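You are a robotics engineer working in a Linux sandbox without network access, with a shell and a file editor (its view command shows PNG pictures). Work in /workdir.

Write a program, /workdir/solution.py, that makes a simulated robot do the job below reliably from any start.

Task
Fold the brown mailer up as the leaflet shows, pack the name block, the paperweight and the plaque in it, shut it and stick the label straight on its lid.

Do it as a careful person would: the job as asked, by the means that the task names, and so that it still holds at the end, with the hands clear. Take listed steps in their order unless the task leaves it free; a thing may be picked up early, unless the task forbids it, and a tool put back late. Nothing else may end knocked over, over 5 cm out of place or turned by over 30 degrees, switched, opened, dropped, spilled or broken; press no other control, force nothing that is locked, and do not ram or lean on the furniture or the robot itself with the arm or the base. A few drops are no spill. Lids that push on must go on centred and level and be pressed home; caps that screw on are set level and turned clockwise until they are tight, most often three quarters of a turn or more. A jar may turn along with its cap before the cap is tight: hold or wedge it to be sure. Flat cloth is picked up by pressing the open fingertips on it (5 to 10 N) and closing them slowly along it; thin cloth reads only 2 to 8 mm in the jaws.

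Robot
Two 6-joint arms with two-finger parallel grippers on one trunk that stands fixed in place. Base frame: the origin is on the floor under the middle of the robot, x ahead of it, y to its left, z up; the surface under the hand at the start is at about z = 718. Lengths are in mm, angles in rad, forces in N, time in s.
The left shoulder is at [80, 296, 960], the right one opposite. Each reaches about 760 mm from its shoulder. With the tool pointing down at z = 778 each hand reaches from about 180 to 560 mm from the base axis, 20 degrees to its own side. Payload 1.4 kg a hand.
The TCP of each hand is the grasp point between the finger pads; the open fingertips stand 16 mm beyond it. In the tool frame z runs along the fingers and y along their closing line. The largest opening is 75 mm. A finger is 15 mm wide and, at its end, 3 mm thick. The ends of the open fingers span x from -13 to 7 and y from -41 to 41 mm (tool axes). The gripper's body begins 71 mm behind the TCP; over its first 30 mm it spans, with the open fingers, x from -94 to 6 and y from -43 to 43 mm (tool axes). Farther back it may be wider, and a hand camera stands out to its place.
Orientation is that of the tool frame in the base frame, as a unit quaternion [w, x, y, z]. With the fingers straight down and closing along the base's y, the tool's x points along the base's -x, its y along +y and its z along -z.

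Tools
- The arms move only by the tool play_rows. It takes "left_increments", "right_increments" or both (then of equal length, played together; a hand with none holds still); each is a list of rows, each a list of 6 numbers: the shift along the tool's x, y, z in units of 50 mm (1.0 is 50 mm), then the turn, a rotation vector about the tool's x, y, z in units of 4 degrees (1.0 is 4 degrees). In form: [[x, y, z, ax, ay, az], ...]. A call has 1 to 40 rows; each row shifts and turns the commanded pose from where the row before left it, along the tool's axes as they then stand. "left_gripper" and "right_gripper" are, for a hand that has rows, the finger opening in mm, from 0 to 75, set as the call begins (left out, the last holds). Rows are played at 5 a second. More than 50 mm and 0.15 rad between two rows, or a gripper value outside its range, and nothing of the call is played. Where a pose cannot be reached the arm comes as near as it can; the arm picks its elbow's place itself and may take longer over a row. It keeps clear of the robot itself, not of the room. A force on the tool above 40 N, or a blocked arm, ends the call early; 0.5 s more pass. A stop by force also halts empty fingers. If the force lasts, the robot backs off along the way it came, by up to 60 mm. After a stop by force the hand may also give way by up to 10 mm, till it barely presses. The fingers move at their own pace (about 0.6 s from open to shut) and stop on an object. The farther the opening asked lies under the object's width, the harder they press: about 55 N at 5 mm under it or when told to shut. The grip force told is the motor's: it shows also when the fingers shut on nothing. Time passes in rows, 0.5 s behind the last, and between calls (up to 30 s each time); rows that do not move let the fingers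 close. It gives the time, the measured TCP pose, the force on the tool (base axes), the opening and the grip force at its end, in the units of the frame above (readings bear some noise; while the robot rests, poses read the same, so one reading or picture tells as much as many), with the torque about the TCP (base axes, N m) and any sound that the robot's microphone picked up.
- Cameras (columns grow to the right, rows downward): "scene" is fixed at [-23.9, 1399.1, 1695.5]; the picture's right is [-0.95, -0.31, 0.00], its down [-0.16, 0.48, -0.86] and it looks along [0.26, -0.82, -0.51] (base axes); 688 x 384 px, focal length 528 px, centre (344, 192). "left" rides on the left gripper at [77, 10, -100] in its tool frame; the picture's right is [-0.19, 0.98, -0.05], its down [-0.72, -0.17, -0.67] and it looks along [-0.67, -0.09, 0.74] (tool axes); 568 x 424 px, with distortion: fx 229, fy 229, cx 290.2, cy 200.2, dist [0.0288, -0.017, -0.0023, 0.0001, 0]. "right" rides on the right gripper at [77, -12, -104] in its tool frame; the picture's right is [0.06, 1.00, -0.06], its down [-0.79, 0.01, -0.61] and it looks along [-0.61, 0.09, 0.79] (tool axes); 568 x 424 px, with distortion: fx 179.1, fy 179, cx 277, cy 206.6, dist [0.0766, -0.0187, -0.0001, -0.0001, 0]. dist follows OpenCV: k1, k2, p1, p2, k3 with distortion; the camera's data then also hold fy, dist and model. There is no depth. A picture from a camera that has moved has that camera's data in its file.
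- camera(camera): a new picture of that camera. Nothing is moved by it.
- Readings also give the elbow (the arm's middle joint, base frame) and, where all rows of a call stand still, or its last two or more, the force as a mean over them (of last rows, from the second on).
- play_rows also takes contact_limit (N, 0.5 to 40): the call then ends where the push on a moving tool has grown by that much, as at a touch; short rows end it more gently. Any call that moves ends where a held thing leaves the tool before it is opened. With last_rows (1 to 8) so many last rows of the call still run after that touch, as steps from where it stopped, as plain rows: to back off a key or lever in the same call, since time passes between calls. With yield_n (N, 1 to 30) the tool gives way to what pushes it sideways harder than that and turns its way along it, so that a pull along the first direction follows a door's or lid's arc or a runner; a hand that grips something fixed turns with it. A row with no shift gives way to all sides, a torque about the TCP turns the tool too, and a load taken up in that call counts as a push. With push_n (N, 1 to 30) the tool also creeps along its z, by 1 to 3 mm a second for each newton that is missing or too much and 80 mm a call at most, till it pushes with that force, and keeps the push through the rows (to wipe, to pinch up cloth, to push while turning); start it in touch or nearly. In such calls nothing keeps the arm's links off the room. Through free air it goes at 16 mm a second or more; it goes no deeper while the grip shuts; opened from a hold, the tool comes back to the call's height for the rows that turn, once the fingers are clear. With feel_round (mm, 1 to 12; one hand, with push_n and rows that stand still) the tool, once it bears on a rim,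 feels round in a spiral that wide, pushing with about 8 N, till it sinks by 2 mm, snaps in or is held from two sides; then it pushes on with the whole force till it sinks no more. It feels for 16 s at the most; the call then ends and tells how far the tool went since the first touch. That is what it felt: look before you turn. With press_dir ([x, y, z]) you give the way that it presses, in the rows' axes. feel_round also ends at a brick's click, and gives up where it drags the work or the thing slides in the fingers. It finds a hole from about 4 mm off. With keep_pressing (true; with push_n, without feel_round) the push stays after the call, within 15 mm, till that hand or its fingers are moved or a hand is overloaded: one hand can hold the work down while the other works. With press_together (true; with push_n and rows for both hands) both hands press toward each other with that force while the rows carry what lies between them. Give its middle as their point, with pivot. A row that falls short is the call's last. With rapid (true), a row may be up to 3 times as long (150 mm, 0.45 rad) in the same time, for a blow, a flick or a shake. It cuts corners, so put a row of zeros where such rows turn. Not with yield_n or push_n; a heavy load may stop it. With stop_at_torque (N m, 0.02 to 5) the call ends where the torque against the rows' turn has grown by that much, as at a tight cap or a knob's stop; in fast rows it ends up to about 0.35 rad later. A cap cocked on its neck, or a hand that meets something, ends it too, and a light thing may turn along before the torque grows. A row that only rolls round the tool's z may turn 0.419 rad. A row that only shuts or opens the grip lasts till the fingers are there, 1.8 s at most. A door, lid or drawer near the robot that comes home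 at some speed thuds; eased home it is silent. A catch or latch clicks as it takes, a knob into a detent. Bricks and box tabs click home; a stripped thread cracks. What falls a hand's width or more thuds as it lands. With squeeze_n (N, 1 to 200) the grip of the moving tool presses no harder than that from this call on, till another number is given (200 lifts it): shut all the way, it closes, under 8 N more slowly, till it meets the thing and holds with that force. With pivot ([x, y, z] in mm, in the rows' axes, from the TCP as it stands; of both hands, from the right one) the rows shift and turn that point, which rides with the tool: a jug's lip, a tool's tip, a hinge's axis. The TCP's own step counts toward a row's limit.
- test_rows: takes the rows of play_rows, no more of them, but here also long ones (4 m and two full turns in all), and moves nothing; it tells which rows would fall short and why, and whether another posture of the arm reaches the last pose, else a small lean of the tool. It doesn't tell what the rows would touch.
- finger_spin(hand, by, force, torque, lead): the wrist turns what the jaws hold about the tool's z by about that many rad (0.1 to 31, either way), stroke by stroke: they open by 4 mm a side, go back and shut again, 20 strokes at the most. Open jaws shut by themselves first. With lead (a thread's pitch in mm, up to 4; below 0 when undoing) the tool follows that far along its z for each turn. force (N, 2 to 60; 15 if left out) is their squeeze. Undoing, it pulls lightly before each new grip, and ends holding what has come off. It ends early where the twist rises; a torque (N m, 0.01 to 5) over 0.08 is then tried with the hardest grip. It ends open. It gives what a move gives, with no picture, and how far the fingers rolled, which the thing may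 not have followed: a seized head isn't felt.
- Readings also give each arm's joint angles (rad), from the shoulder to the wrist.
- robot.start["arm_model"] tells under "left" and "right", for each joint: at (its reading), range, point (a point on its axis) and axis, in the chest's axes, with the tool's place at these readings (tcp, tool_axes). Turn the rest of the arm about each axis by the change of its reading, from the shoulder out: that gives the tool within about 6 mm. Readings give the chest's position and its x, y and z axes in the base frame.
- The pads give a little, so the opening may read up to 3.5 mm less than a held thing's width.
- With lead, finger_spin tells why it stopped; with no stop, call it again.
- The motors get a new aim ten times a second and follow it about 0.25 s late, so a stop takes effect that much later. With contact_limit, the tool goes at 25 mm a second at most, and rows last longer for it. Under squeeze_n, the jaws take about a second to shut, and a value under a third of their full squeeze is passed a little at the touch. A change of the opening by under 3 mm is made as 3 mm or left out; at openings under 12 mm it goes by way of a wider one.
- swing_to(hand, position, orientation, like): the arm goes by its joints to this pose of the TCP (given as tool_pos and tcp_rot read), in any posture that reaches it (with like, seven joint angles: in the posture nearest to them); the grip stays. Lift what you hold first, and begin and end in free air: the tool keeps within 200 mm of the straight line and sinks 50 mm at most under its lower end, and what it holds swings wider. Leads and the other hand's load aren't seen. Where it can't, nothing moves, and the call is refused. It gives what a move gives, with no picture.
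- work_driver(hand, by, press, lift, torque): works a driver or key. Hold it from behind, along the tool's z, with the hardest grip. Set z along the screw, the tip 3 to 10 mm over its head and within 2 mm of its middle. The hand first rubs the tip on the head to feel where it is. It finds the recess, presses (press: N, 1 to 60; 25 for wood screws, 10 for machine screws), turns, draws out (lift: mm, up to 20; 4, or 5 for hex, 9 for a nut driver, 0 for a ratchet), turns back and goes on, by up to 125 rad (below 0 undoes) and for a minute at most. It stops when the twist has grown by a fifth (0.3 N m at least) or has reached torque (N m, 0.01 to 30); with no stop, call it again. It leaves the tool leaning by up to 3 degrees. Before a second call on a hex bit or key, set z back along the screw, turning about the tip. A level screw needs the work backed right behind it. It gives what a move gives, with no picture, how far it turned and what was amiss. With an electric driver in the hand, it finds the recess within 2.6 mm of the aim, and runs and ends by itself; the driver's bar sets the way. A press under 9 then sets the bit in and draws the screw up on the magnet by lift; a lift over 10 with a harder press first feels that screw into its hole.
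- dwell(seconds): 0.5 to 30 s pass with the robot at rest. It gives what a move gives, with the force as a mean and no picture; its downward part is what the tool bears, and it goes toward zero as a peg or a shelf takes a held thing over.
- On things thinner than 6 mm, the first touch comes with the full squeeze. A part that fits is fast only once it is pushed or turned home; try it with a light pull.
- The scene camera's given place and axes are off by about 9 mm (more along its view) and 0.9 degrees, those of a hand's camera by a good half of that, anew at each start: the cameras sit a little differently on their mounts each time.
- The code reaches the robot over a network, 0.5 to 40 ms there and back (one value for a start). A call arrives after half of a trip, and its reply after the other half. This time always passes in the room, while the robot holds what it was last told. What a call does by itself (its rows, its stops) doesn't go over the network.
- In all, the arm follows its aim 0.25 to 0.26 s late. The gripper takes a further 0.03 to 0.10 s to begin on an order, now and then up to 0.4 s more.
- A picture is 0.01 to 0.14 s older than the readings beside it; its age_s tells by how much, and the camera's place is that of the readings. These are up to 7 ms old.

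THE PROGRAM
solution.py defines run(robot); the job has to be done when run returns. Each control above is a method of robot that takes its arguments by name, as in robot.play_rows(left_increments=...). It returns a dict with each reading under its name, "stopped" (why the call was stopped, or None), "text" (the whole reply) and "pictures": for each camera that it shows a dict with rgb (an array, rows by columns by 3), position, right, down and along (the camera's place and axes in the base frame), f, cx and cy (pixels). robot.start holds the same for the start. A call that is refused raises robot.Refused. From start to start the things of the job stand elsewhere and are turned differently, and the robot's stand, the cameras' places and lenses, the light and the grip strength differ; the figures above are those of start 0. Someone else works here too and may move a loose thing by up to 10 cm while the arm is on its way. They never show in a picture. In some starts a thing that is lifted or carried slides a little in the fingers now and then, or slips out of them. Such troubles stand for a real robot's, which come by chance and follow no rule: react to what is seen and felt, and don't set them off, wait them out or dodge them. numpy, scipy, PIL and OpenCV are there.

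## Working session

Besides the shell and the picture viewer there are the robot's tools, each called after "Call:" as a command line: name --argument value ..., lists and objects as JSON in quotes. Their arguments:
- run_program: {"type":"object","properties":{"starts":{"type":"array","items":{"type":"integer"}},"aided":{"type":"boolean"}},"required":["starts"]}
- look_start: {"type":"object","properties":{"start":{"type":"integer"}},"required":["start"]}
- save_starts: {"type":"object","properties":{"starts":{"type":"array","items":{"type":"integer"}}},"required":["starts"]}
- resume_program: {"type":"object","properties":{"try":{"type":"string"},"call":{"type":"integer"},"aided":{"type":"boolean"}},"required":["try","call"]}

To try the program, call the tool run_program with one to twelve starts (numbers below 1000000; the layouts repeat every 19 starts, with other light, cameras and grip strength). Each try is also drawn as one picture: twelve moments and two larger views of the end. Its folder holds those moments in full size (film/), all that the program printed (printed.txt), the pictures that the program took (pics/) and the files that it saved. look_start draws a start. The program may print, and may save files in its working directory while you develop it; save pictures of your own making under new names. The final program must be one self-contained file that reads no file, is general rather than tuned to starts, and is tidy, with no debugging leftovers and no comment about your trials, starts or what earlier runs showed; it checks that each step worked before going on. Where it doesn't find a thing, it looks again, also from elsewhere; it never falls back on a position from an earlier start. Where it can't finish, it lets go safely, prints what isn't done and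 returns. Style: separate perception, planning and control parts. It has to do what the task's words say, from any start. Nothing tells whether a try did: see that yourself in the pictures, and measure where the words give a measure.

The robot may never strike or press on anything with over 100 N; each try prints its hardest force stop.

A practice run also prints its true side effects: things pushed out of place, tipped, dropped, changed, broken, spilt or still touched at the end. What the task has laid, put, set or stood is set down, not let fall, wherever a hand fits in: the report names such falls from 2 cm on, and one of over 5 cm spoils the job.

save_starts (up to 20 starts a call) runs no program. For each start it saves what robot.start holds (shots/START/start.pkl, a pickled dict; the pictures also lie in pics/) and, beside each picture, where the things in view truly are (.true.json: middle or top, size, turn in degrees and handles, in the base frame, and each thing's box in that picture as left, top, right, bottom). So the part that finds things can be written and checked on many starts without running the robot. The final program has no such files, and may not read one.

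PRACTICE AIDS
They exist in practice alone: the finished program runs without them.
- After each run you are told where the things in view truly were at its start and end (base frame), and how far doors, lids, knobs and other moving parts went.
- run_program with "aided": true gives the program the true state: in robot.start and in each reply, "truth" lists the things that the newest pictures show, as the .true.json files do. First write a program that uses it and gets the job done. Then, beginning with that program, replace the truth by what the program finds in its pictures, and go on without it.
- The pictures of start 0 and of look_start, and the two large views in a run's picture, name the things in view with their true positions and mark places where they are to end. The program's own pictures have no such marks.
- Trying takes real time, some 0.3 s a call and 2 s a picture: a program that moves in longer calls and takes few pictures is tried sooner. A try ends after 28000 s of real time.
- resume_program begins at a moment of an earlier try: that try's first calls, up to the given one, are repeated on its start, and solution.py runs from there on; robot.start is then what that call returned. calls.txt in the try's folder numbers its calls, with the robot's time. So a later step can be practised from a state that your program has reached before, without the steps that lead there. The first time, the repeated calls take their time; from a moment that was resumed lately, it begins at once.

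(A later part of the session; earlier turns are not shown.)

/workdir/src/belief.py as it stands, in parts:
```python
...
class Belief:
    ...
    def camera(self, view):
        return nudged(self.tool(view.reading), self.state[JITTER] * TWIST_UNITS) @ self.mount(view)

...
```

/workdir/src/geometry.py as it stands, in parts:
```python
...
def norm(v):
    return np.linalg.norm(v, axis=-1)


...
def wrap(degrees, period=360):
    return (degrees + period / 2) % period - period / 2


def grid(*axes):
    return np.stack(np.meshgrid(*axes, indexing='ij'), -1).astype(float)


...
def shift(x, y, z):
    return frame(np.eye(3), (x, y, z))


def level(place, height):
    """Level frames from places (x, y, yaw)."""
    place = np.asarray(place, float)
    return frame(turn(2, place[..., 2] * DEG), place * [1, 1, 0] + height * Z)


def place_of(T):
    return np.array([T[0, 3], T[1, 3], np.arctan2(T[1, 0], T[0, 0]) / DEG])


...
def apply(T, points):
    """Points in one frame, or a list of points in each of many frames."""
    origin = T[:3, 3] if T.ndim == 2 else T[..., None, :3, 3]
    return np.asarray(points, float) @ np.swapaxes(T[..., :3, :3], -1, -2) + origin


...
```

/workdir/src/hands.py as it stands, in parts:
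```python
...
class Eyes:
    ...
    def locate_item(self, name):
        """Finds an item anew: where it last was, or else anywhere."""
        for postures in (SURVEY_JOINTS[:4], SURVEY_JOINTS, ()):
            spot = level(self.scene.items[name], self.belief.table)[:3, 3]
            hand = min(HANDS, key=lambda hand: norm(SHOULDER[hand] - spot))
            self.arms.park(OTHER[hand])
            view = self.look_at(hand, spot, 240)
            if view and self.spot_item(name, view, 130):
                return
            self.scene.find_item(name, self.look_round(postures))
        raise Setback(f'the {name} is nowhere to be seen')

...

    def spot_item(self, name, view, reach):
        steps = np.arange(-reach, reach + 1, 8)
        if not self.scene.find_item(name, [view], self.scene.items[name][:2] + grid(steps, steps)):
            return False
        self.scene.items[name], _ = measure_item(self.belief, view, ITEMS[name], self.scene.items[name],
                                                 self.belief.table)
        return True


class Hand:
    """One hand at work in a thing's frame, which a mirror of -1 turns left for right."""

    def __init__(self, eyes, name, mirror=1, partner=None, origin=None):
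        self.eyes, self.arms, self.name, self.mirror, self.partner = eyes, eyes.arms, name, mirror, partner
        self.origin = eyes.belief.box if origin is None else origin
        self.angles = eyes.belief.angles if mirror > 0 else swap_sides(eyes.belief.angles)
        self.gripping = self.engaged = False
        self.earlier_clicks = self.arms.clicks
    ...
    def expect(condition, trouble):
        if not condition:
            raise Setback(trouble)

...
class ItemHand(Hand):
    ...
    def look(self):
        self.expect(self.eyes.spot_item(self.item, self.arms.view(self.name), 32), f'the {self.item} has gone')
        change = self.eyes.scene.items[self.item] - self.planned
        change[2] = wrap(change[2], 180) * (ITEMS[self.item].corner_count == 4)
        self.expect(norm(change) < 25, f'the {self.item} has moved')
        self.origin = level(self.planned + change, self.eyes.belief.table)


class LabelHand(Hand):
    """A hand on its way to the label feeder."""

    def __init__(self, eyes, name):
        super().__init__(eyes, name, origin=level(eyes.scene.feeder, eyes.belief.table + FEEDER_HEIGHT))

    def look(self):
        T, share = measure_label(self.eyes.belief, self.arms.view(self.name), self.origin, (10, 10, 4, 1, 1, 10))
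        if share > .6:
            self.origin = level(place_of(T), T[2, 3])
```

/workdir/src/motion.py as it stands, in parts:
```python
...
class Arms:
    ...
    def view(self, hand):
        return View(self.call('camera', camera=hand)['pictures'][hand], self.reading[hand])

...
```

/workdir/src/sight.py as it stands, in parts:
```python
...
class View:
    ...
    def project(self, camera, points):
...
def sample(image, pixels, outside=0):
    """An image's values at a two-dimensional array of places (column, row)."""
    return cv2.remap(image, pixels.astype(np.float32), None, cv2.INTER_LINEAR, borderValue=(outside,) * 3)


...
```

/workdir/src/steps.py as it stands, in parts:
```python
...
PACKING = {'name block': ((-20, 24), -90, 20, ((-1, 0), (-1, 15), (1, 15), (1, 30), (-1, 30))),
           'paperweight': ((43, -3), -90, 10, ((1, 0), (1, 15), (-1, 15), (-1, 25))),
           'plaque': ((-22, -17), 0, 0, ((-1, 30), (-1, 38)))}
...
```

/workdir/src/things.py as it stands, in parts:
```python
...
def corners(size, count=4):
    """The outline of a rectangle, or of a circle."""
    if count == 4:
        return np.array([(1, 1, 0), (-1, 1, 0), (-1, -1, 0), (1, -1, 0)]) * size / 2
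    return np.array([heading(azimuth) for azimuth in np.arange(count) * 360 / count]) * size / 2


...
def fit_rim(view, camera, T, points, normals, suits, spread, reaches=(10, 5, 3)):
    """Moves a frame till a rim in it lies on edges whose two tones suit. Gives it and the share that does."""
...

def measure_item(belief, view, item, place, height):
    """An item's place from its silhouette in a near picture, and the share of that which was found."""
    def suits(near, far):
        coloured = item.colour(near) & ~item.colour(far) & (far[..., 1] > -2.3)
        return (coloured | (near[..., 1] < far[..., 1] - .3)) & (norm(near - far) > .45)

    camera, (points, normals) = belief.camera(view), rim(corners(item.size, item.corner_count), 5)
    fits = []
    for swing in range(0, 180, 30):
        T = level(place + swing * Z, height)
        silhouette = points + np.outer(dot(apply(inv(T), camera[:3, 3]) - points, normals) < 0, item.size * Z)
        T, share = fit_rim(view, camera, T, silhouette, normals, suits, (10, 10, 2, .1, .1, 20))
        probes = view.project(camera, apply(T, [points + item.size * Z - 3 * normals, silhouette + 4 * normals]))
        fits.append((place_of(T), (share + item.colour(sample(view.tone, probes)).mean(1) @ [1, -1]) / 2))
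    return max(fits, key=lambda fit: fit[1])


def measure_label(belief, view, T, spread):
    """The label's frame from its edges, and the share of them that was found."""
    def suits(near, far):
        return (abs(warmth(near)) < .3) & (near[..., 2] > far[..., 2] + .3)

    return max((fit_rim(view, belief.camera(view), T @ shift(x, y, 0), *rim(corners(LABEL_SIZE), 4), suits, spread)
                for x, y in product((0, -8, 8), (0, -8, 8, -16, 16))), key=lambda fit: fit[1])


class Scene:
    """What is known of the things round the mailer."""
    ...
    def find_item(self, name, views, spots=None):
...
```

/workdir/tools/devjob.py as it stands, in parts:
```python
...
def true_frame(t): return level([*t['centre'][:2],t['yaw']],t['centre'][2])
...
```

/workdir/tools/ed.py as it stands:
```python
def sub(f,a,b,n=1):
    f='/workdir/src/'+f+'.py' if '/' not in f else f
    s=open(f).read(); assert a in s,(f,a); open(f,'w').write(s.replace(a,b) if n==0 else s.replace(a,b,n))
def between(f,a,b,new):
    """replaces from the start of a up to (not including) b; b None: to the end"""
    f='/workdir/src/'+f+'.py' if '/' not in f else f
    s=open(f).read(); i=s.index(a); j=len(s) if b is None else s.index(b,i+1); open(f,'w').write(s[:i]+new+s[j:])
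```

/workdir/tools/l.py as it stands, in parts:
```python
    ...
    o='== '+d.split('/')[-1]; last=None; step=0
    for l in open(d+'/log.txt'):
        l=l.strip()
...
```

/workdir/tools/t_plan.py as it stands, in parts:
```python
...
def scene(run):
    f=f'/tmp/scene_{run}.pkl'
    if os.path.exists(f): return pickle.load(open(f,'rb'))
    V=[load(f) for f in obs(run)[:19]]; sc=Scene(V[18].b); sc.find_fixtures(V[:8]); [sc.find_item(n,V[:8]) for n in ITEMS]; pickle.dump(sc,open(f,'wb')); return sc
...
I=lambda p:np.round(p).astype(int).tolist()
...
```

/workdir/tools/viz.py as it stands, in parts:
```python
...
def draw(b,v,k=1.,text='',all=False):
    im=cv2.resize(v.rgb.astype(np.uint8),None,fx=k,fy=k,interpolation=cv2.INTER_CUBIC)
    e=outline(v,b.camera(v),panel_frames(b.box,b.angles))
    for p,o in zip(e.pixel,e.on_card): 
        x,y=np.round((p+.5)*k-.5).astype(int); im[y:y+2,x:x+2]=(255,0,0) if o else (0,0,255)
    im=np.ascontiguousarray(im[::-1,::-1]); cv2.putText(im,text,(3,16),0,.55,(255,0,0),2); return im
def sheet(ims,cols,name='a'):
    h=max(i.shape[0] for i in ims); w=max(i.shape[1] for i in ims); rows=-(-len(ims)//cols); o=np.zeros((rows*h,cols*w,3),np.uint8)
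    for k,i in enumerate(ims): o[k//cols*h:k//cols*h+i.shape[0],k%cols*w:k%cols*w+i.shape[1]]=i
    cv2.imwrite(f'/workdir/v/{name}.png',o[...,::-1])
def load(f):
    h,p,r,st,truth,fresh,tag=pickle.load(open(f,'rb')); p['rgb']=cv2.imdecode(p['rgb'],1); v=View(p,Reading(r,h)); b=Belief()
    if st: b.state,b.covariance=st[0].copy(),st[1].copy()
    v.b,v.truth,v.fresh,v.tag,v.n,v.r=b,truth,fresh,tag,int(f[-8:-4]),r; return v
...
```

```bash
cd /workdir; export OMP_NUM_THREADS=1; cat > tools/pics.py <<'E'
import sys; sys.path.insert(0,'/workdir/tools')
from viz import *
run=sys.argv[1]; k=float(sys.argv[2]); ns=sys.argv[3:]
sheet([draw((v:=load(f'/workdir/runs/{run}/obs/{int(n):04d}.pkl')).b,v,k,n) for n in ns],min(len(ns),int(2.4/k)))
E
python tools/pics.py 099_start43 .58 549 583 615 617 642 653 658 671
```

```text
(no output)
```

View /workdir/v/a.png

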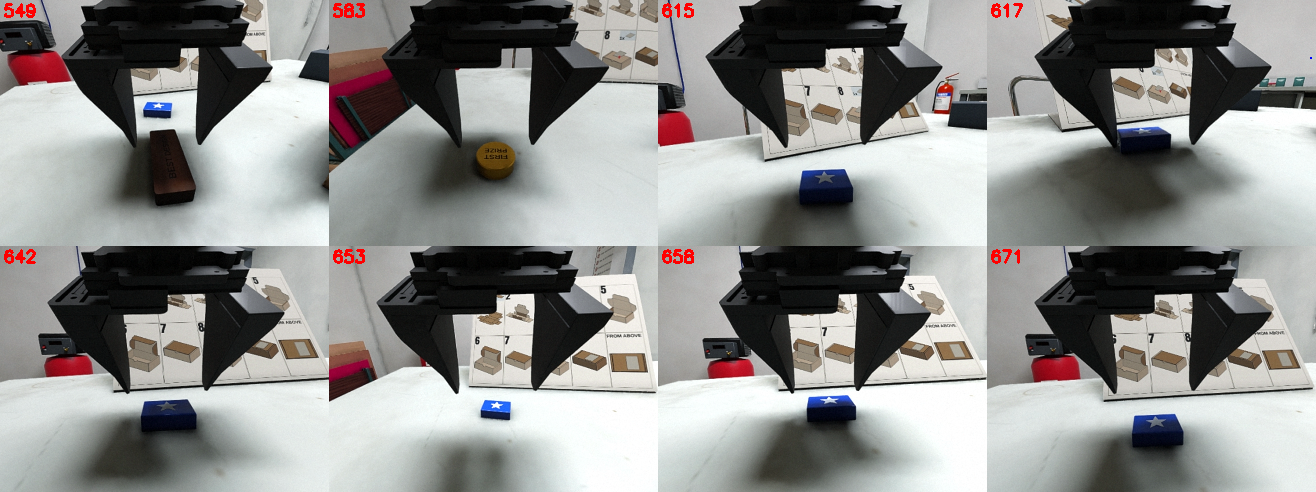

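```bash
cd /workdir; export OMP_NUM_THREADS=1; cat > /tmp/e.py <<'E'
import sys; sys.path.insert(0,'/workdir/tools')
from ed import *
between('things','def measure_item','def measure_label','''def measure_item(belief, view, item, place):
    """An item's frame from its silhouette in a near picture, and the share of that which was found."""
    def suits(near, far):
        coloured = item.colour(near) & ~item.colour(far) & (far[..., 1] > -2.3)
        return (coloured | (near[..., 1] < far[..., 1] - .3)) & (norm(near - far) > .45)

    camera, (points, normals) = belief.camera(view), rim(corners(item.size, item.corner_count), 5)
    ray = level(place, belief.table)[:3, 3] - camera[:3, 3]
    fits = []
    for swing, height in product(range(0, 720 // item.corner_count, 30), (0, -6, 6)):
        T = shift(*ray * height / ray[2]) @ level(place + swing * Z, belief.table)
        silhouette = points + np.outer(dot(apply(inv(T), camera[:3, 3]) - points, normals) < 0, item.size * Z)
        T, share = fit_rim(view, camera, T, silhouette, normals, suits, (10, 10, 4, .5, .5, 20))
        probes = view.project(camera, apply(T, [points + item.size * Z - 3 * normals, silhouette + 4 * normals]))
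        colour = item.colour(sample(view.tone, probes)).mean(1) @ [1, -1]
        fits.append((level(place_of(T), T[2, 3]), (share + colour) / 2 - ((T[2, 3] - belief.table) / 40) ** 2))
    return max(fits, key=lambda fit: fit[1])


''')
between('hands','    def spot_item','class Hand:','''    def spot_item(self, name, view, reach):
        """An item's frame as seen from the hand's present posture, or None."""
        steps = np.arange(-reach, reach + 1, 8)
        if not self.scene.find_item(name, [view], self.scene.items[name][:2] + grid(steps, steps)):
            return None
        T, _ = measure_item(self.belief, view, ITEMS[name], self.scene.items[name])
        self.scene.items[name] = place_of(T)
        return T


''')
sub('hands',"if view and self.spot_item(name, view, 130):","if view and self.spot_item(name, view, 130) is not None:")
between('hands',"        self.expect(self.eyes.spot_item","class LabelHand",'''        seen = self.eyes.spot_item(self.item, self.arms.view(self.name), 32)
        self.expect(seen is not None, f'the {self.item} has gone')
        change = place_of(seen) - self.planned
        change[2] = wrap(change[2], 180) * (ITEMS[self.item].corner_count == 4)
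        self.expect(norm(change) < 25, f'the {self.item} has moved')
        self.origin = level(self.planned + change, seen[2, 3])


''')
E
python /tmp/e.py; cat > tools/t_item.py <<'E'
import sys,re; sys.path.insert(0,'/workdir/tools')
from t_plan import *
for run in sys.argv[1:]:
  for d in sorted(glob.glob(f'/workdir/runs/{run}*')):
    f=sorted(glob.glob(d+'/at*.pkl'))[0]; G=pickle.load(open(f,'rb'))[5]['G']; o=d[-11:]
    for l in open(d+'/log.txt'):
        m=re.match(r'spot (\d+) ([a-z ]+) .*?(\[[-\d,]+\]) e',l)
        if not m: continue
        v=load(f'{d}/obs/{int(m[1]):04d}.pkl'); n=m[2]; sc=Scene(v.b); tp=place_of(G@true_frame(v.truth[n])); st=np.arange(-32,33,8)
        if not sc.find_item(n,[v],tp[:2]+grid(st,st)): o+=f' {m[1]}{n[:2]} none'; continue
        T,s=measure_item(v.b,v,ITEMS[n],sc.items[n]); e=place_of(T)-tp; e[2]=wrap(e[2],180)*(n!='paperweight'); o+=f' {m[1]}{n[:2]}{I([*e,T[2,3]-v.b.table])}{s:.1f}'.replace(', ',',')
    print(o)
E
time python tools/t_item.py 099 087 085
```

```text
099_start43 544na[1,0,1,-1]1.0 547na[1,-1,0,-1]0.8 549na[0,2,-1,1]0.9 579pa[1,-1,0,-3]0.9 581pa[1,0,0,-2]0.9 583pa[1,0,0,-2]0.9 613pl[2,0,0,-3]1.0 615pl[-16,9,89,8]0.5 617pl[-14,16,-3,4]0.7 638pl[1,0,-2,-2]1.0 640pl[0,-2,0,-2]1.0 642pl[4,-4,0,-3]0.9 653pl[-1,0,-2,-1]0.7 656pl[-10,12,-89,2]0.6 658pl[-40,23,-88,12]0.5 669pl[1,2,0,2]1.0 671pl[-10,5,2,-2]0.5
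087_start38 47pa[-6,5,0,11]0.6 49pa[0,2,0,-3]1.0 60pa[-2,-1,0,-1]1.0 62pa[-1,2,0,-3]1.0 64pa[0,2,0,-3]1.0
087_start41 167na[1,1,0,-1]1.0 170na[1,1,0,1]1.0 172na[1,0,0,0]1.0
087_start43 220pa[1,-2,0,-3]0.9 222pa[-3,0,0,5]0.8 224pa[1,0,0,-2]0.8
087_start45
087_start46
087_start48 177pa[1,3,0,-4]1.0 179pa[-1,-5,0,0]0.9 181pa[0,-5,0,-1]0.9
085_start38 47pa[1,6,0,1]0.5 49pa[1,2,0,-4]0.9 51pa[1,2,0,-3]0.9
085_start39 47pa[1,-3,0,-1]0.9 49pa[2,0,0,-3]1.0 51pa[2,0,0,-3]1.0
085_start41
085_start42 97pa[1,0,0,-2]0.9 99pa[2,1,0,-3]1.0
085_start43 178pa[0,-1,0,-2]0.9 180pa[0,2,0,0]0.9 182pa[-1,3,0,0]0.9 288na[-1,2,1,3]1.0 291na[2,-1,0,0]0.9 293na[1,-3,0,-2]0.9
085_start45
085_start46 169pl[4,1,0,-7]0.9 172pl[3,2,0,-4]0.9 174pl[4,1,0,-6]0.9
085_start48 47pl[0,-3,0,-3]0.9 50pl[2,-2,0,0]1.0 52pl[1,0,0,-3]1.0 71na[-5,1,-1,7]0.8 74na[-3,2,-1,2]0.9 76na none 87na[-5,2,-1,6]0.9 90na[-3,2,0,2]0.6 92na[-4,2,-1,0]0.7
real	0m31.486s
user	0m30.994s
sys	0m0.180s
```

```bash
cd /workdir; export OMP_NUM_THREADS=1; cat > /tmp/a.py <<'E'
import sys,re; sys.path.insert(0,'/workdir/tools')
from t_plan import *
ims=[]
for run,k,n in [('099_start43',k,'plaque') for k in (615,617,656,658,671)]+[('087_start38',47,'paperweight'),('087_start43',222,'paperweight')]+[('085_start48',k,'name block') for k in (71,76,90)]:
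    d='/workdir/runs/'+run; G=pickle.load(open(sorted(glob.glob(d+'/at*.pkl'))[0],'rb'))[5]['G']
    v=load(f'{d}/obs/{k:04d}.pkl'); sc=Scene(v.b); tp=place_of(G@true_frame(v.truth[n])); st=np.arange(-32,33,8); it=ITEMS[n]
    if not sc.find_item(n,[v],tp[:2]+grid(st,st)): sc.items[n]=tp
    T,s=measure_item(v.b,v,it,sc.items[n]); cam=v.b.camera(v); K=3
    im=v.rgb.copy(); im=np.clip(255*(im/255)**.6,0,255); im[::2,::2][it.colour(v.tone)[::2,::2]]=255; im=cv2.resize(im.astype(np.uint8),None,fx=K,fy=K)
    for F,c in ((level(sc.items[n],v.b.table),(0,255,0)),(T,(255,0,0))):
        for h in (0,it.size[2]): cv2.polylines(im,[((v.project(cam,apply(F,corners(it.size,it.corner_count)+h*Z))+.5)*K).astype(np.int32)],True,c)
    c=v.project(cam,apply(T,8*Z))*K; r=norm(v.project(cam,apply(T,corners(it.size)))*K-c).max()*1.25
    ims.append(cv2.resize(cv2.getRectSubPix(im,(int(2*r),int(2*r)),tuple(c)),(260,260),interpolation=cv2.INTER_AREA)[::-1,::-1])
sheet(ims,5)
E
python /tmp/a.py
```

```text
(no output)
```

View /workdir/v/a.png

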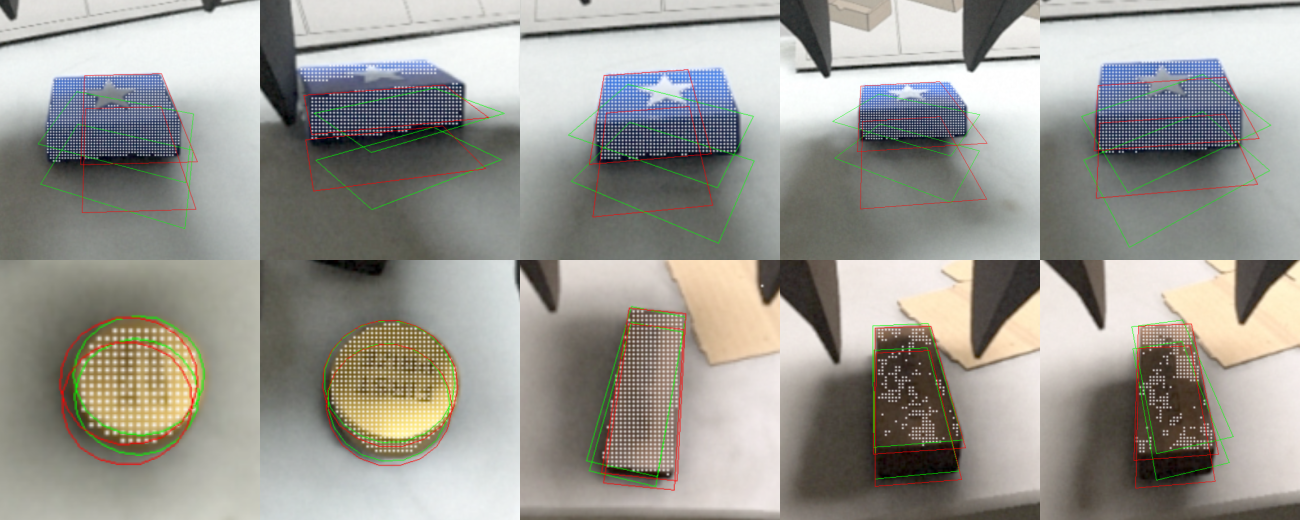

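```bash
cd /workdir && wc -l src/*.py && cat solution.py && cat tools/devjob.py && cat tools/ed.py
```

```text
    96 src/arm.py
   204 src/belief.py
   309 src/folds.py
   132 src/geometry.py
   244 src/hands.py
   163 src/job.py
    89 src/loads.py
   121 src/mailer.py
   141 src/motion.py
   256 src/planner.py
    56 src/route.py
   122 src/sight.py
   128 src/steps.py
   228 src/things.py
  2289 total
import sys; sys.path.insert(0,'/workdir/tools')
from devjob import *
import hands
def patch(job,spy,L):
    go=Hand.go; S={'n':0}
    def g(self,*k,**o):
        if o.get('gap')==33 and not S['n']: S['n']=1; go(self,*k,**o); raise Setback('test')
        go(self,*k,**o)
    Hand.go=g
def run(robot): main(robot,resume='094_start43/at458',most=3,split=('fold_side','g'),patch=patch)
"""development only: runs the job with logging; AID replaces the inspection's result by the truth"""
import sys; sys.path.insert(0,'/workdir/tools')
from harness import *
from job import *
import traceback
I=lambda p:str(np.round(p).astype(int).tolist()).replace(' ','')
AB={n:''.join(w[0] for w in n.split()) for n in HINGES}
def true_frame(t): return level([*t['centre'][:2],t['yaw']],t['centre'][2])
def main(robot,AID=True,resume=None,until=None,patch=None,most=None,split=()):
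    spy=Spy(robot); job=Job(spy); b=spy.belief=job.belief; eyes,arms,sc=job.eyes,job.arms,job.scene; D={'G':np.eye(4),'last':{}}; t0=time.time(); out=[]
    def tangles(): return {n:spy.truth[n]['now'] for n in HINGES if n in spy.truth}
    def tbox(): return D['G']@true_frame(spy.truth['brown mailer'])
    def err():
        if 'brown mailer' not in spy.truth: return ''
        e=place_of(inv(tbox())@b.box); a=tangles()
        return f"err{I(np.r_[e,b.box[2,3]-tbox()[2,3]])} "+' '.join(f'{AB[n]}{b.angles[n]-a[n]:+.0f}' for n in a if abs(b.angles[n]-a[n])>4)
    def state():
        a=tangles() or b.angles; m=spy.truth.get('brown mailer'); o=' '.join(f'{AB[n]}{v:.0f}' for n,v in a.items() if abs(v-D['last'].get(n,0))>1.5); D['last'].update({n:v for n,v in a.items() if abs(v-D['last'].get(n,0))>1.5})
        return (I([*m['centre'][:2],m['yaw']])+(f" tilt{m['tilt']}" if m['tilt'] else '') if m else I(b.state[PLACE]))+' '+o
    def wrapm(obj,name,pre=None,post=None):
        f=getattr(obj,name)
        def g(*a,**k):
            if pre: pre(*a,**k)
            try: r=f(*a,**k)
            except Setback as e:
                if not hasattr(e,'seen'): e.seen=1; spy.log('!!',spy.n,str(e)[:60],'@',' '.join(f'{x.name}:{x.lineno}' for x in traceback.extract_tb(e.__traceback__)[1:] if x.name not in('g','act','go','play'))); out.append(f'!{spy.n} {str(e)[:40]}')
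                raise
            if post: post(r,*a,**k)
            return r
        setattr(obj,name,g)
    def tag(t): return lambda *a,**k: setattr(spy,'tag',t+' '+job.steps[0].name)
    def truth_in():
        T=tbox(); b.reset(PLACE,place_of(T),(1.5,1.5,.5))
        for n,v in tangles().items(): b.reset([FOLDS[HINGES.index(n)]],v,1 if abs(v)>1 else .1)
    def inspected(r,*a,**k):
        e='' if AID else err()
        if AID: truth_in()
        spy.log('  =',spy.n,f"t{spy.r['clock']:.0f}",state(),e)
    def surveyed(r):
        if 'brown mailer' in spy.truth: D['G']=b.box@inv(true_frame(spy.truth['brown mailer']))
        spy.log('survey',spy.n,state(),I(b.state[PLACE]),'feeder',I(sc.feeder),*[n[:3]+I(p)+ierr(n) for n,p in sc.items.items()])
    def ierr(n):
        if n not in spy.truth: return ''
        e=sc.items[n]-place_of(D['G']@true_frame(spy.truth[n])); e[2]=wrap(e[2],180)*(n!='paperweight'); return 'e'+I(e)
    def inbox(n):
        if n not in spy.truth: return ''
        T=inv(true_frame(spy.truth['brown mailer']))@true_frame(spy.truth[n]); return f"{n[:3]}{I(np.r_[T[:3,3],place_of(T)[2],spy.truth[n]['tilt']])}"
    def save(step):
        pickle.dump((b.state,b.covariance,{k:v for k,v in vars(sc).items() if k!='belief'},{k:getattr(arms,k) for k in('command','goal','lag')},len(job.steps),D,spy.truth,spy.n),open(f'at{spy.n}.pkl','wb'))
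        spy.log('STEP',22-len(job.steps),step.name,'@',spy.n); out.append(f'{22-len(job.steps)}')
        if until and until in step.name: raise KeyboardInterrupt
    def desc(way): return ' + '.join(f"{r.hand[0]}{r.mirror:+d} {r.action.__name__}{[a for a in r.arguments if np.isscalar(a)]} r{r.risk}" for r in way)
    wrapm(eyes,'inspect',tag('inspect'),inspected); wrapm(eyes,'survey',tag('survey'),surveyed)
    wrapm(eyes,'glance',tag('glance'),lambda r,h:spy.log('   glance',spy.n,h[0],r,err()))
    wrapm(eyes,'locate_item',tag('item')); wrapm(eyes,'locate_label',tag('label'))
    wrapm(eyes,'spot_item',None,lambda r,n,*a:spy.log('   spot',spy.n,n,r,I(sc.items[n]),ierr(n)))
    wrapm(job,'complete',save); wrapm(job,'advance'); wrapm(job,'fold',lambda w,s:(spy.log('  fold',spy.n,desc(w)),out.append('.')))
    wrapm(job,'stick_label',lambda w,s:spy.log('  label',spy.n,desc(w)))
    wrapm(job,'carry',lambda n,p,pl,d:spy.log('  carry',spy.n,n,p.hand[0],I(pl),'>',I(place_of(d))),lambda r,n,*a:spy.log('   put',spy.n,inbox(n)))
    wrapm(job.planner,'best_handle',None,lambda r,p,t:(spy.log('  move',spy.n,desc([r[1]]),I(r[1].arguments[0]),I(r[2][-1]),f'{len(r[2])}/{len(p)}'),out.append('m')))
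    def after(name,kw):
        m=spy.truth.get('brown mailer'); M=inv(tbox()) if m else inv(b.box); a=tangles(); o=''
        for h in HANDS:
            if h+'_increments' in kw:
                r=Reading(spy.r,h); tip=apply(M@b.tool(r),fingertip()); o+=f" {h[0]}{I(tip)} d{I(tip-apply(M@arms.goal[h].pose,fingertip()))} F{I(M[:3,:3]@r.force)} g{r.gap:.0f}"
        cur={**a,**({'x':m['centre'][0],'y':m['centre'][1],'yaw':m['yaw'],'tilt':m['tilt']} if m else {})}; L=D.setdefault('fine',{})
        ch={n:v for n,v in cur.items() if abs(v-L.get(n,0))>1.5}; L.update(ch)
        print(spy.n,name[:2],o,*[f'{AB.get(n,n)}{v:.0f}' for n,v in ch.items()],file=fine,flush=True)
    fine=open('fine.txt','w'); spy.after=after
    if most:
        import job as J; J.MOST_TRIES=most
    play0=arms.play
    def play(stops,step=25,hold=0,**o):
        names=[f.name for f in traceback.extract_stack()]
        if not any(n in split for n in names[-3:]): return play0(stops,step,hold,**o)
        k=max(1,len(stops)//4)
        for i in range(0,len(stops),k): play0(stops[i:i+k],step,hold*(i+k>=len(stops)),**o)
    arms.play=play
    if patch: patch(job,spy,locals())
    try:
        if resume:
            st,cov,scv,av,n,D0,tr,spy.n=pickle.load(open('/workdir/runs/'+resume+'.pkl','rb')); b.state,b.covariance=st,cov; vars(sc).update(scv); vars(arms).update(av); D.update(D0); spy.truth={**tr,**spy.truth}
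            job.peelings=job.planner.peelings(); job.steps=job_steps(job.peelings)[-n:]
            while job.steps: job.complete(job.steps[0]); del job.steps[0]
        else: job.do()
        job.steps=[Step('end',*[0]*4)]; out.append('DONE')
    except Setback as e: out.append(f'STOP {e}')
    except KeyboardInterrupt: pass
    except Exception: spy.log(traceback.format_exc()); out.append('CRASH '+traceback.format_exc()[-300:])
    for h in HANDS:
        with suppress(Setback): arms.park(h)
    D['last']={}; end=' '.join([state(),*map(inbox,[*ITEMS,'label'])]); spy.log('END',' '.join(out),end,f"n{spy.n} sim{spy.r['clock']:.0f} real{time.time()-t0:.0f}")
def sub(f,a,b,n=1):
    f='/workdir/src/'+f+'.py' if '/' not in f else f
    s=open(f).read(); assert a in s,(f,a); open(f,'w').write(s.replace(a,b) if n==0 else s.replace(a,b,n))
def between(f,a,b,new):
    """replaces from the start of a up to (not including) b; b None: to the end"""
    f='/workdir/src/'+f+'.py' if '/' not in f else f
    s=open(f).read(); i=s.index(a); j=len(s) if b is None else s.index(b,i+1); open(f,'w').write(s[:i]+new+s[j:])
```

```bash
cd /workdir && cat src/things.py
```

```text
from belief import *

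# ======================================================================================================
# Perception: the table, the leaflet, the label feeder and the things to be packed
# ======================================================================================================


def is_plain(tone):
    return (abs(warmth(tone)) < .25) & (tone[..., 1] > -.8)


def is_bright(tone):
    return (warmth(tone) < .35) & (tone[..., 1] > -.45)


def shade(tone):
    """How much darker each pixel is than its brightest surroundings."""
    return ndimage.black_tophat(tone[..., 2], 45)


def is_paper(tone):
    return (shade(tone) < .25) & (tone[..., 1] > -.7)


def is_drawing(tone):
    return (shade(tone) > .45) & (warmth(tone) > .2) & (tone[..., 2] + shade(tone) > -.7) & (tone[..., 0] > -2)


def is_slate(tone):
    return (abs(warmth(tone) + .25) < .3) & (abs(tone[..., 1] + 1.6) < 1)


def is_blue(tone):
    return warmth(tone) < -.6


def is_gold(tone):
    return (tone[..., 1] - tone[..., 2] > .62) & (tone[..., 0] > tone[..., 1]) | (tone[..., 0] > .3)


def is_brown(tone):
    red, green, blue = np.moveaxis(tone, -1, 0)
    return (red - blue > .2) & (red - green > .7 * (green - blue)) & (green < -.7) & (red > -3.1)


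def corners(size, count=4):
    """The outline of a rectangle, or of a circle."""
    if count == 4:
        return np.array([(1, 1, 0), (-1, 1, 0), (-1, -1, 0), (1, -1, 0)]) * size / 2
    return np.array([heading(azimuth) for azimuth in np.arange(count) * 360 / count]) * size / 2


def rim(outline, step):
    """Points along an outline, and their outward normals."""
    samples = [(a + share * (b - a), np.cross(unit(b - a), Z)) for a, b in zip(outline, np.roll(outline, -1, 0))
               for share in np.linspace(0, 1, int(norm(b - a) / step) + 3)[1:-1]]
    return map(np.array, zip(*samples))


Item = namedtuple('Item', 'size corner_count colour')
ITEMS = {'name block': Item(np.array([86, 34, 18.]), 4, is_brown),
         'plaque': Item(np.array([50, 34, 16.]), 4, is_blue),
         'paperweight': Item(np.array([42, 42, 16.]), 20, is_gold)}
LABEL_SIZE, FEEDER_HEIGHT = np.array([60, 80, 0.]), 75
FEEDER_PATTERN = [(is_bright, grid([-20, 20], [-2, 14, 30], [FEEDER_HEIGHT])),
                  (is_slate, grid([-46, 46], [0, 25, 50], [FEEDER_HEIGHT])),
                  (is_slate, grid([-46, 0, 46], [58, 88], [FEEDER_HEIGHT])),
                  (is_plain, grid([-40, 0, 40], [120], [FEEDER_HEIGHT]))]
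LEAFLET_FACE = frame(turn(0, 55 * DEG), (0, 0, 132))
LEAFLET_PATTERN = [(colour, apply(LEAFLET_FACE, grid(np.arange(-2, 3) * 81, [height], [2])))
                   for colour, height in ((is_paper, -142), (is_drawing, -93), (is_paper, -14), (is_drawing, 40))]


def item_pattern(item):
    def is_ground(tone):
        return (is_plain(tone + 1.3) | is_card(tone)) & ~item.colour(tone)

    inner, _ = rim(corners(item.size - 14, item.corner_count), 20)
    outer, _ = rim(corners(item.size + 24, item.corner_count), 30)
    return [(item.colour, inner + item.size[2] * Z), (is_ground, outer + item.size[2] * Z / 2)]


def seek(belief, views, pattern, spots, yaws, step):
    """The place on the table where a pattern of coloured points shows best, and how well."""
    sights = [(view, belief.camera(view),
               [cv2.GaussianBlur(colour(view.tone).astype(np.float32), (0, 0), 1.2) for colour, _ in pattern])
              for view in views]

    def score(places):
        total, frames = np.zeros(len(places)), level(places, belief.table)
        for view, camera, maps in sights:
            shares = np.ones(len(places))
            for shown, (_, points) in zip(maps, pattern):
                live = shares > 0
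                if live.any():
                    pixels = view.project(camera, apply(frames[live], points.reshape(-1, 3)))
                    shares[live] *= sample(shown, pixels).mean(1)
                    shares[shares < .1] = 0
            total += shares
        return total

    places = (np.c_[spots.reshape(-1, 2), np.zeros(spots.size // 2)][:, None] + np.outer(yaws, Z)).reshape(-1, 3)
    scores = np.concatenate([score(some) for some in np.array_split(places, len(places) // 20000 + 1)])
    steps = np.linspace(-1, 1, 7)
    places = (places[scores.argsort()[-12:], None] + grid(step * steps, step * steps, 9 * steps).reshape(-1, 3))
    scores = score(places.reshape(-1, 3))
    return places.reshape(-1, 3)[scores.argmax()], scores.max()


def find_table(belief, views):
    """The corners of the part of the table top that has been seen."""
    cells = grid(np.arange(-100, 900, 8), np.arange(-800, 800, 8), [belief.table])[:, :, 0]
    seen = np.zeros(cells.shape[:2], bool)
    for view in views:
        tone = cv2.medianBlur(view.tone.astype(np.float32), 5)
        ground = (is_plain(tone - .1) | is_card(tone) & (tone[..., 1] > -.8)).astype(np.float32)
        seen |= ndimage.binary_opening(sample(ground, view.project(belief.camera(view), cells)) > .9, iterations=3)
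    parts = ndimage.label(seen)[0]
    under_mailer = parts[seen & (norm(cells - belief.box[:3, 3]) < 100)]
    return cv2.convexHull(cells[parts == np.bincount(under_mailer).argmax(), :2].astype(np.float32))[:, 0]


def fit_rim(view, camera, T, points, normals, suits, spread, reaches=(10, 5, 3)):
    """Moves a frame till a rim in it lies on edges whose two tones suit. Gives it and the share that does."""
    twist, spread = np.zeros(6), spread * TWIST_UNITS
    for reach in reaches:
        pixels, ahead, beyond = (view.project(camera, apply(nudged(T, twist * spread), points + offset))
                                 for offset in (0, np.cross(Z, normals), normals))
        across = square_to(ahead - pixels, beyond - pixels)
        offsets, misfit, near, far = find_edges(view, pixels, across, np.zeros(len(points)), reach, 3)
        offset, found = best_edges(offsets, misfit, suits(near, far) & view.contains(pixels)[:, None])

        def errors(trial):
            moved = view.project(camera, apply(nudged(T, trial * spread), points))
            return (dot(moved - pixels, across) - offset)[found]

        twist = optimize.least_squares(lambda trial: np.r_[np.tanh(errors(trial) * 2 / reach) * reach, trial],
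                                       twist).x
    return nudged(T, twist * spread), (abs(errors(twist)) < 1.3).sum() / len(points)


def measure_item(belief, view, item, place):
    """An item's frame from its silhouette in a near picture, and the share of that which was found."""
    def suits(near, far):
        coloured = item.colour(near) & ~item.colour(far) & (far[..., 1] > -2.3)
        return (coloured | (near[..., 1] < far[..., 1] - .3)) & (norm(near - far) > .45)

    camera, (points, normals) = belief.camera(view), rim(corners(item.size, item.corner_count), 5)
    ray = level(place, belief.table)[:3, 3] - camera[:3, 3]
    fits = []
    for swing, height in product(range(0, 720 // item.corner_count, 30), (0, -6, 6)):
        T = shift(*ray * height / ray[2]) @ level(place + swing * Z, belief.table)
        silhouette = points + np.outer(dot(apply(inv(T), camera[:3, 3]) - points, normals) < 0, item.size * Z)
        T, share = fit_rim(view, camera, T, silhouette, normals, suits, (10, 10, 4, .5, .5, 20))
        probes = view.project(camera, apply(T, [points + item.size * Z - 3 * normals, silhouette + 4 * normals]))
        colour = item.colour(sample(view.tone, probes)).mean(1) @ [1, -1]
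        fits.append((level(place_of(T), T[2, 3]), (share + colour) / 2 - ((T[2, 3] - belief.table) / 40) ** 2))
    return max(fits, key=lambda fit: fit[1])


def measure_label(belief, view, T, spread):
    """The label's frame from its edges, and the share of them that was found."""
    def suits(near, far):
        return (abs(warmth(near)) < .3) & (near[..., 2] > far[..., 2] + .3)

    return max((fit_rim(view, belief.camera(view), T @ shift(x, y, 0), *rim(corners(LABEL_SIZE), 4), suits, spread)
                for x, y in product((0, -8, 8), (0, -8, 8, -16, 16))), key=lambda fit: fit[1])


class Scene:
    """What is known of the things round the mailer."""

    def __init__(self, belief):
        self.belief = belief
        self.table = self.leaflet = self.feeder = None
        self.items, self.held, self.settled = {}, None, set()

    def over_table(self, points):
        """How far points lie inside the table's edge."""
        sides = unit(np.roll(self.table, -1, 0) - self.table)
        inward = sides[:, ::-1] * [-1, 1]
        return (points[..., :2] @ inward.T - dot(self.table, inward)).min(-1)

    def fixtures(self, with_feeder=True):
        solids = list(TRUNK)
        if self.leaflet is not None:
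            face = level(self.leaflet, self.belief.table) @ LEAFLET_FACE
            solids.append(solid(face, (-225, -170, -150), (225, 170, 10)))
        if self.feeder is not None and with_feeder:
            foot = level(self.feeder, self.belief.table)
            solids += [solid(foot, (-64, -20, -50), (64, 106, FEEDER_HEIGHT)),
                       solid(foot, (-34, -44, FEEDER_HEIGHT - 10), (34, 0, FEEDER_HEIGHT))]
        return solids

    def item_solids(self, but=None):
        return [solid(level(place, self.belief.table), ITEMS[name].size * [-.5, -.5, -2], ITEMS[name].size * [.5, .5, 1])
                for name, place in self.items.items() if name != but]

    def obstacles(self):
        if self.table is None:
            return TRUNK + [solid(np.eye(4), (-900, -900, 0), (900, 900, self.belief.table + 90))]
        return (self.fixtures() + self.item_solids(but=self.held) + panel_solids(self.belief.box, self.belief.angles)
                + [solid(np.eye(4), (-900, -900, 0), (900, 900, self.belief.table))])

    def spots(self, step):
        spots = grid(np.arange(0, 900, step), np.arange(-750, 750, step)).reshape(-1, 2)
        return spots[self.over_table(spots) > -60]

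    def find_fixtures(self, views, enough):
        self.table = find_table(self.belief, views)
        leaflet, shown = seek(self.belief, views, LEAFLET_PATTERN, self.spots(20), np.arange(-160, -19, 10), 20)
        self.leaflet = leaflet if shown > enough else None
        feeder, shown = seek(self.belief, views, FEEDER_PATTERN, self.spots(12), np.arange(-180, 180, 15), 12)
        self.feeder = feeder if shown > 1.5 * enough else None
        return self.leaflet is not None and self.feeder is not None

    def find_item(self, name, views, spots=None):
        item, spots = ITEMS[name], self.spots(8) if spots is None else spots.reshape(-1, 2)
        if self.leaflet is not None:
            x, y = ((spots - self.leaflet[:2]) @ turn(2, self.leaflet[2] * DEG)[:2, :2]).T
            spots = spots[(y < -100) | (abs(x) > 300 + .7 * y)]
        if not len(spots):
            return False
        place, shown = seek(self.belief, views, item_pattern(item), spots,
                            np.arange(0, 720 / item.corner_count, 15), 8)
        if shown > .3:
            self.items[name] = place
        return shown > .3
```

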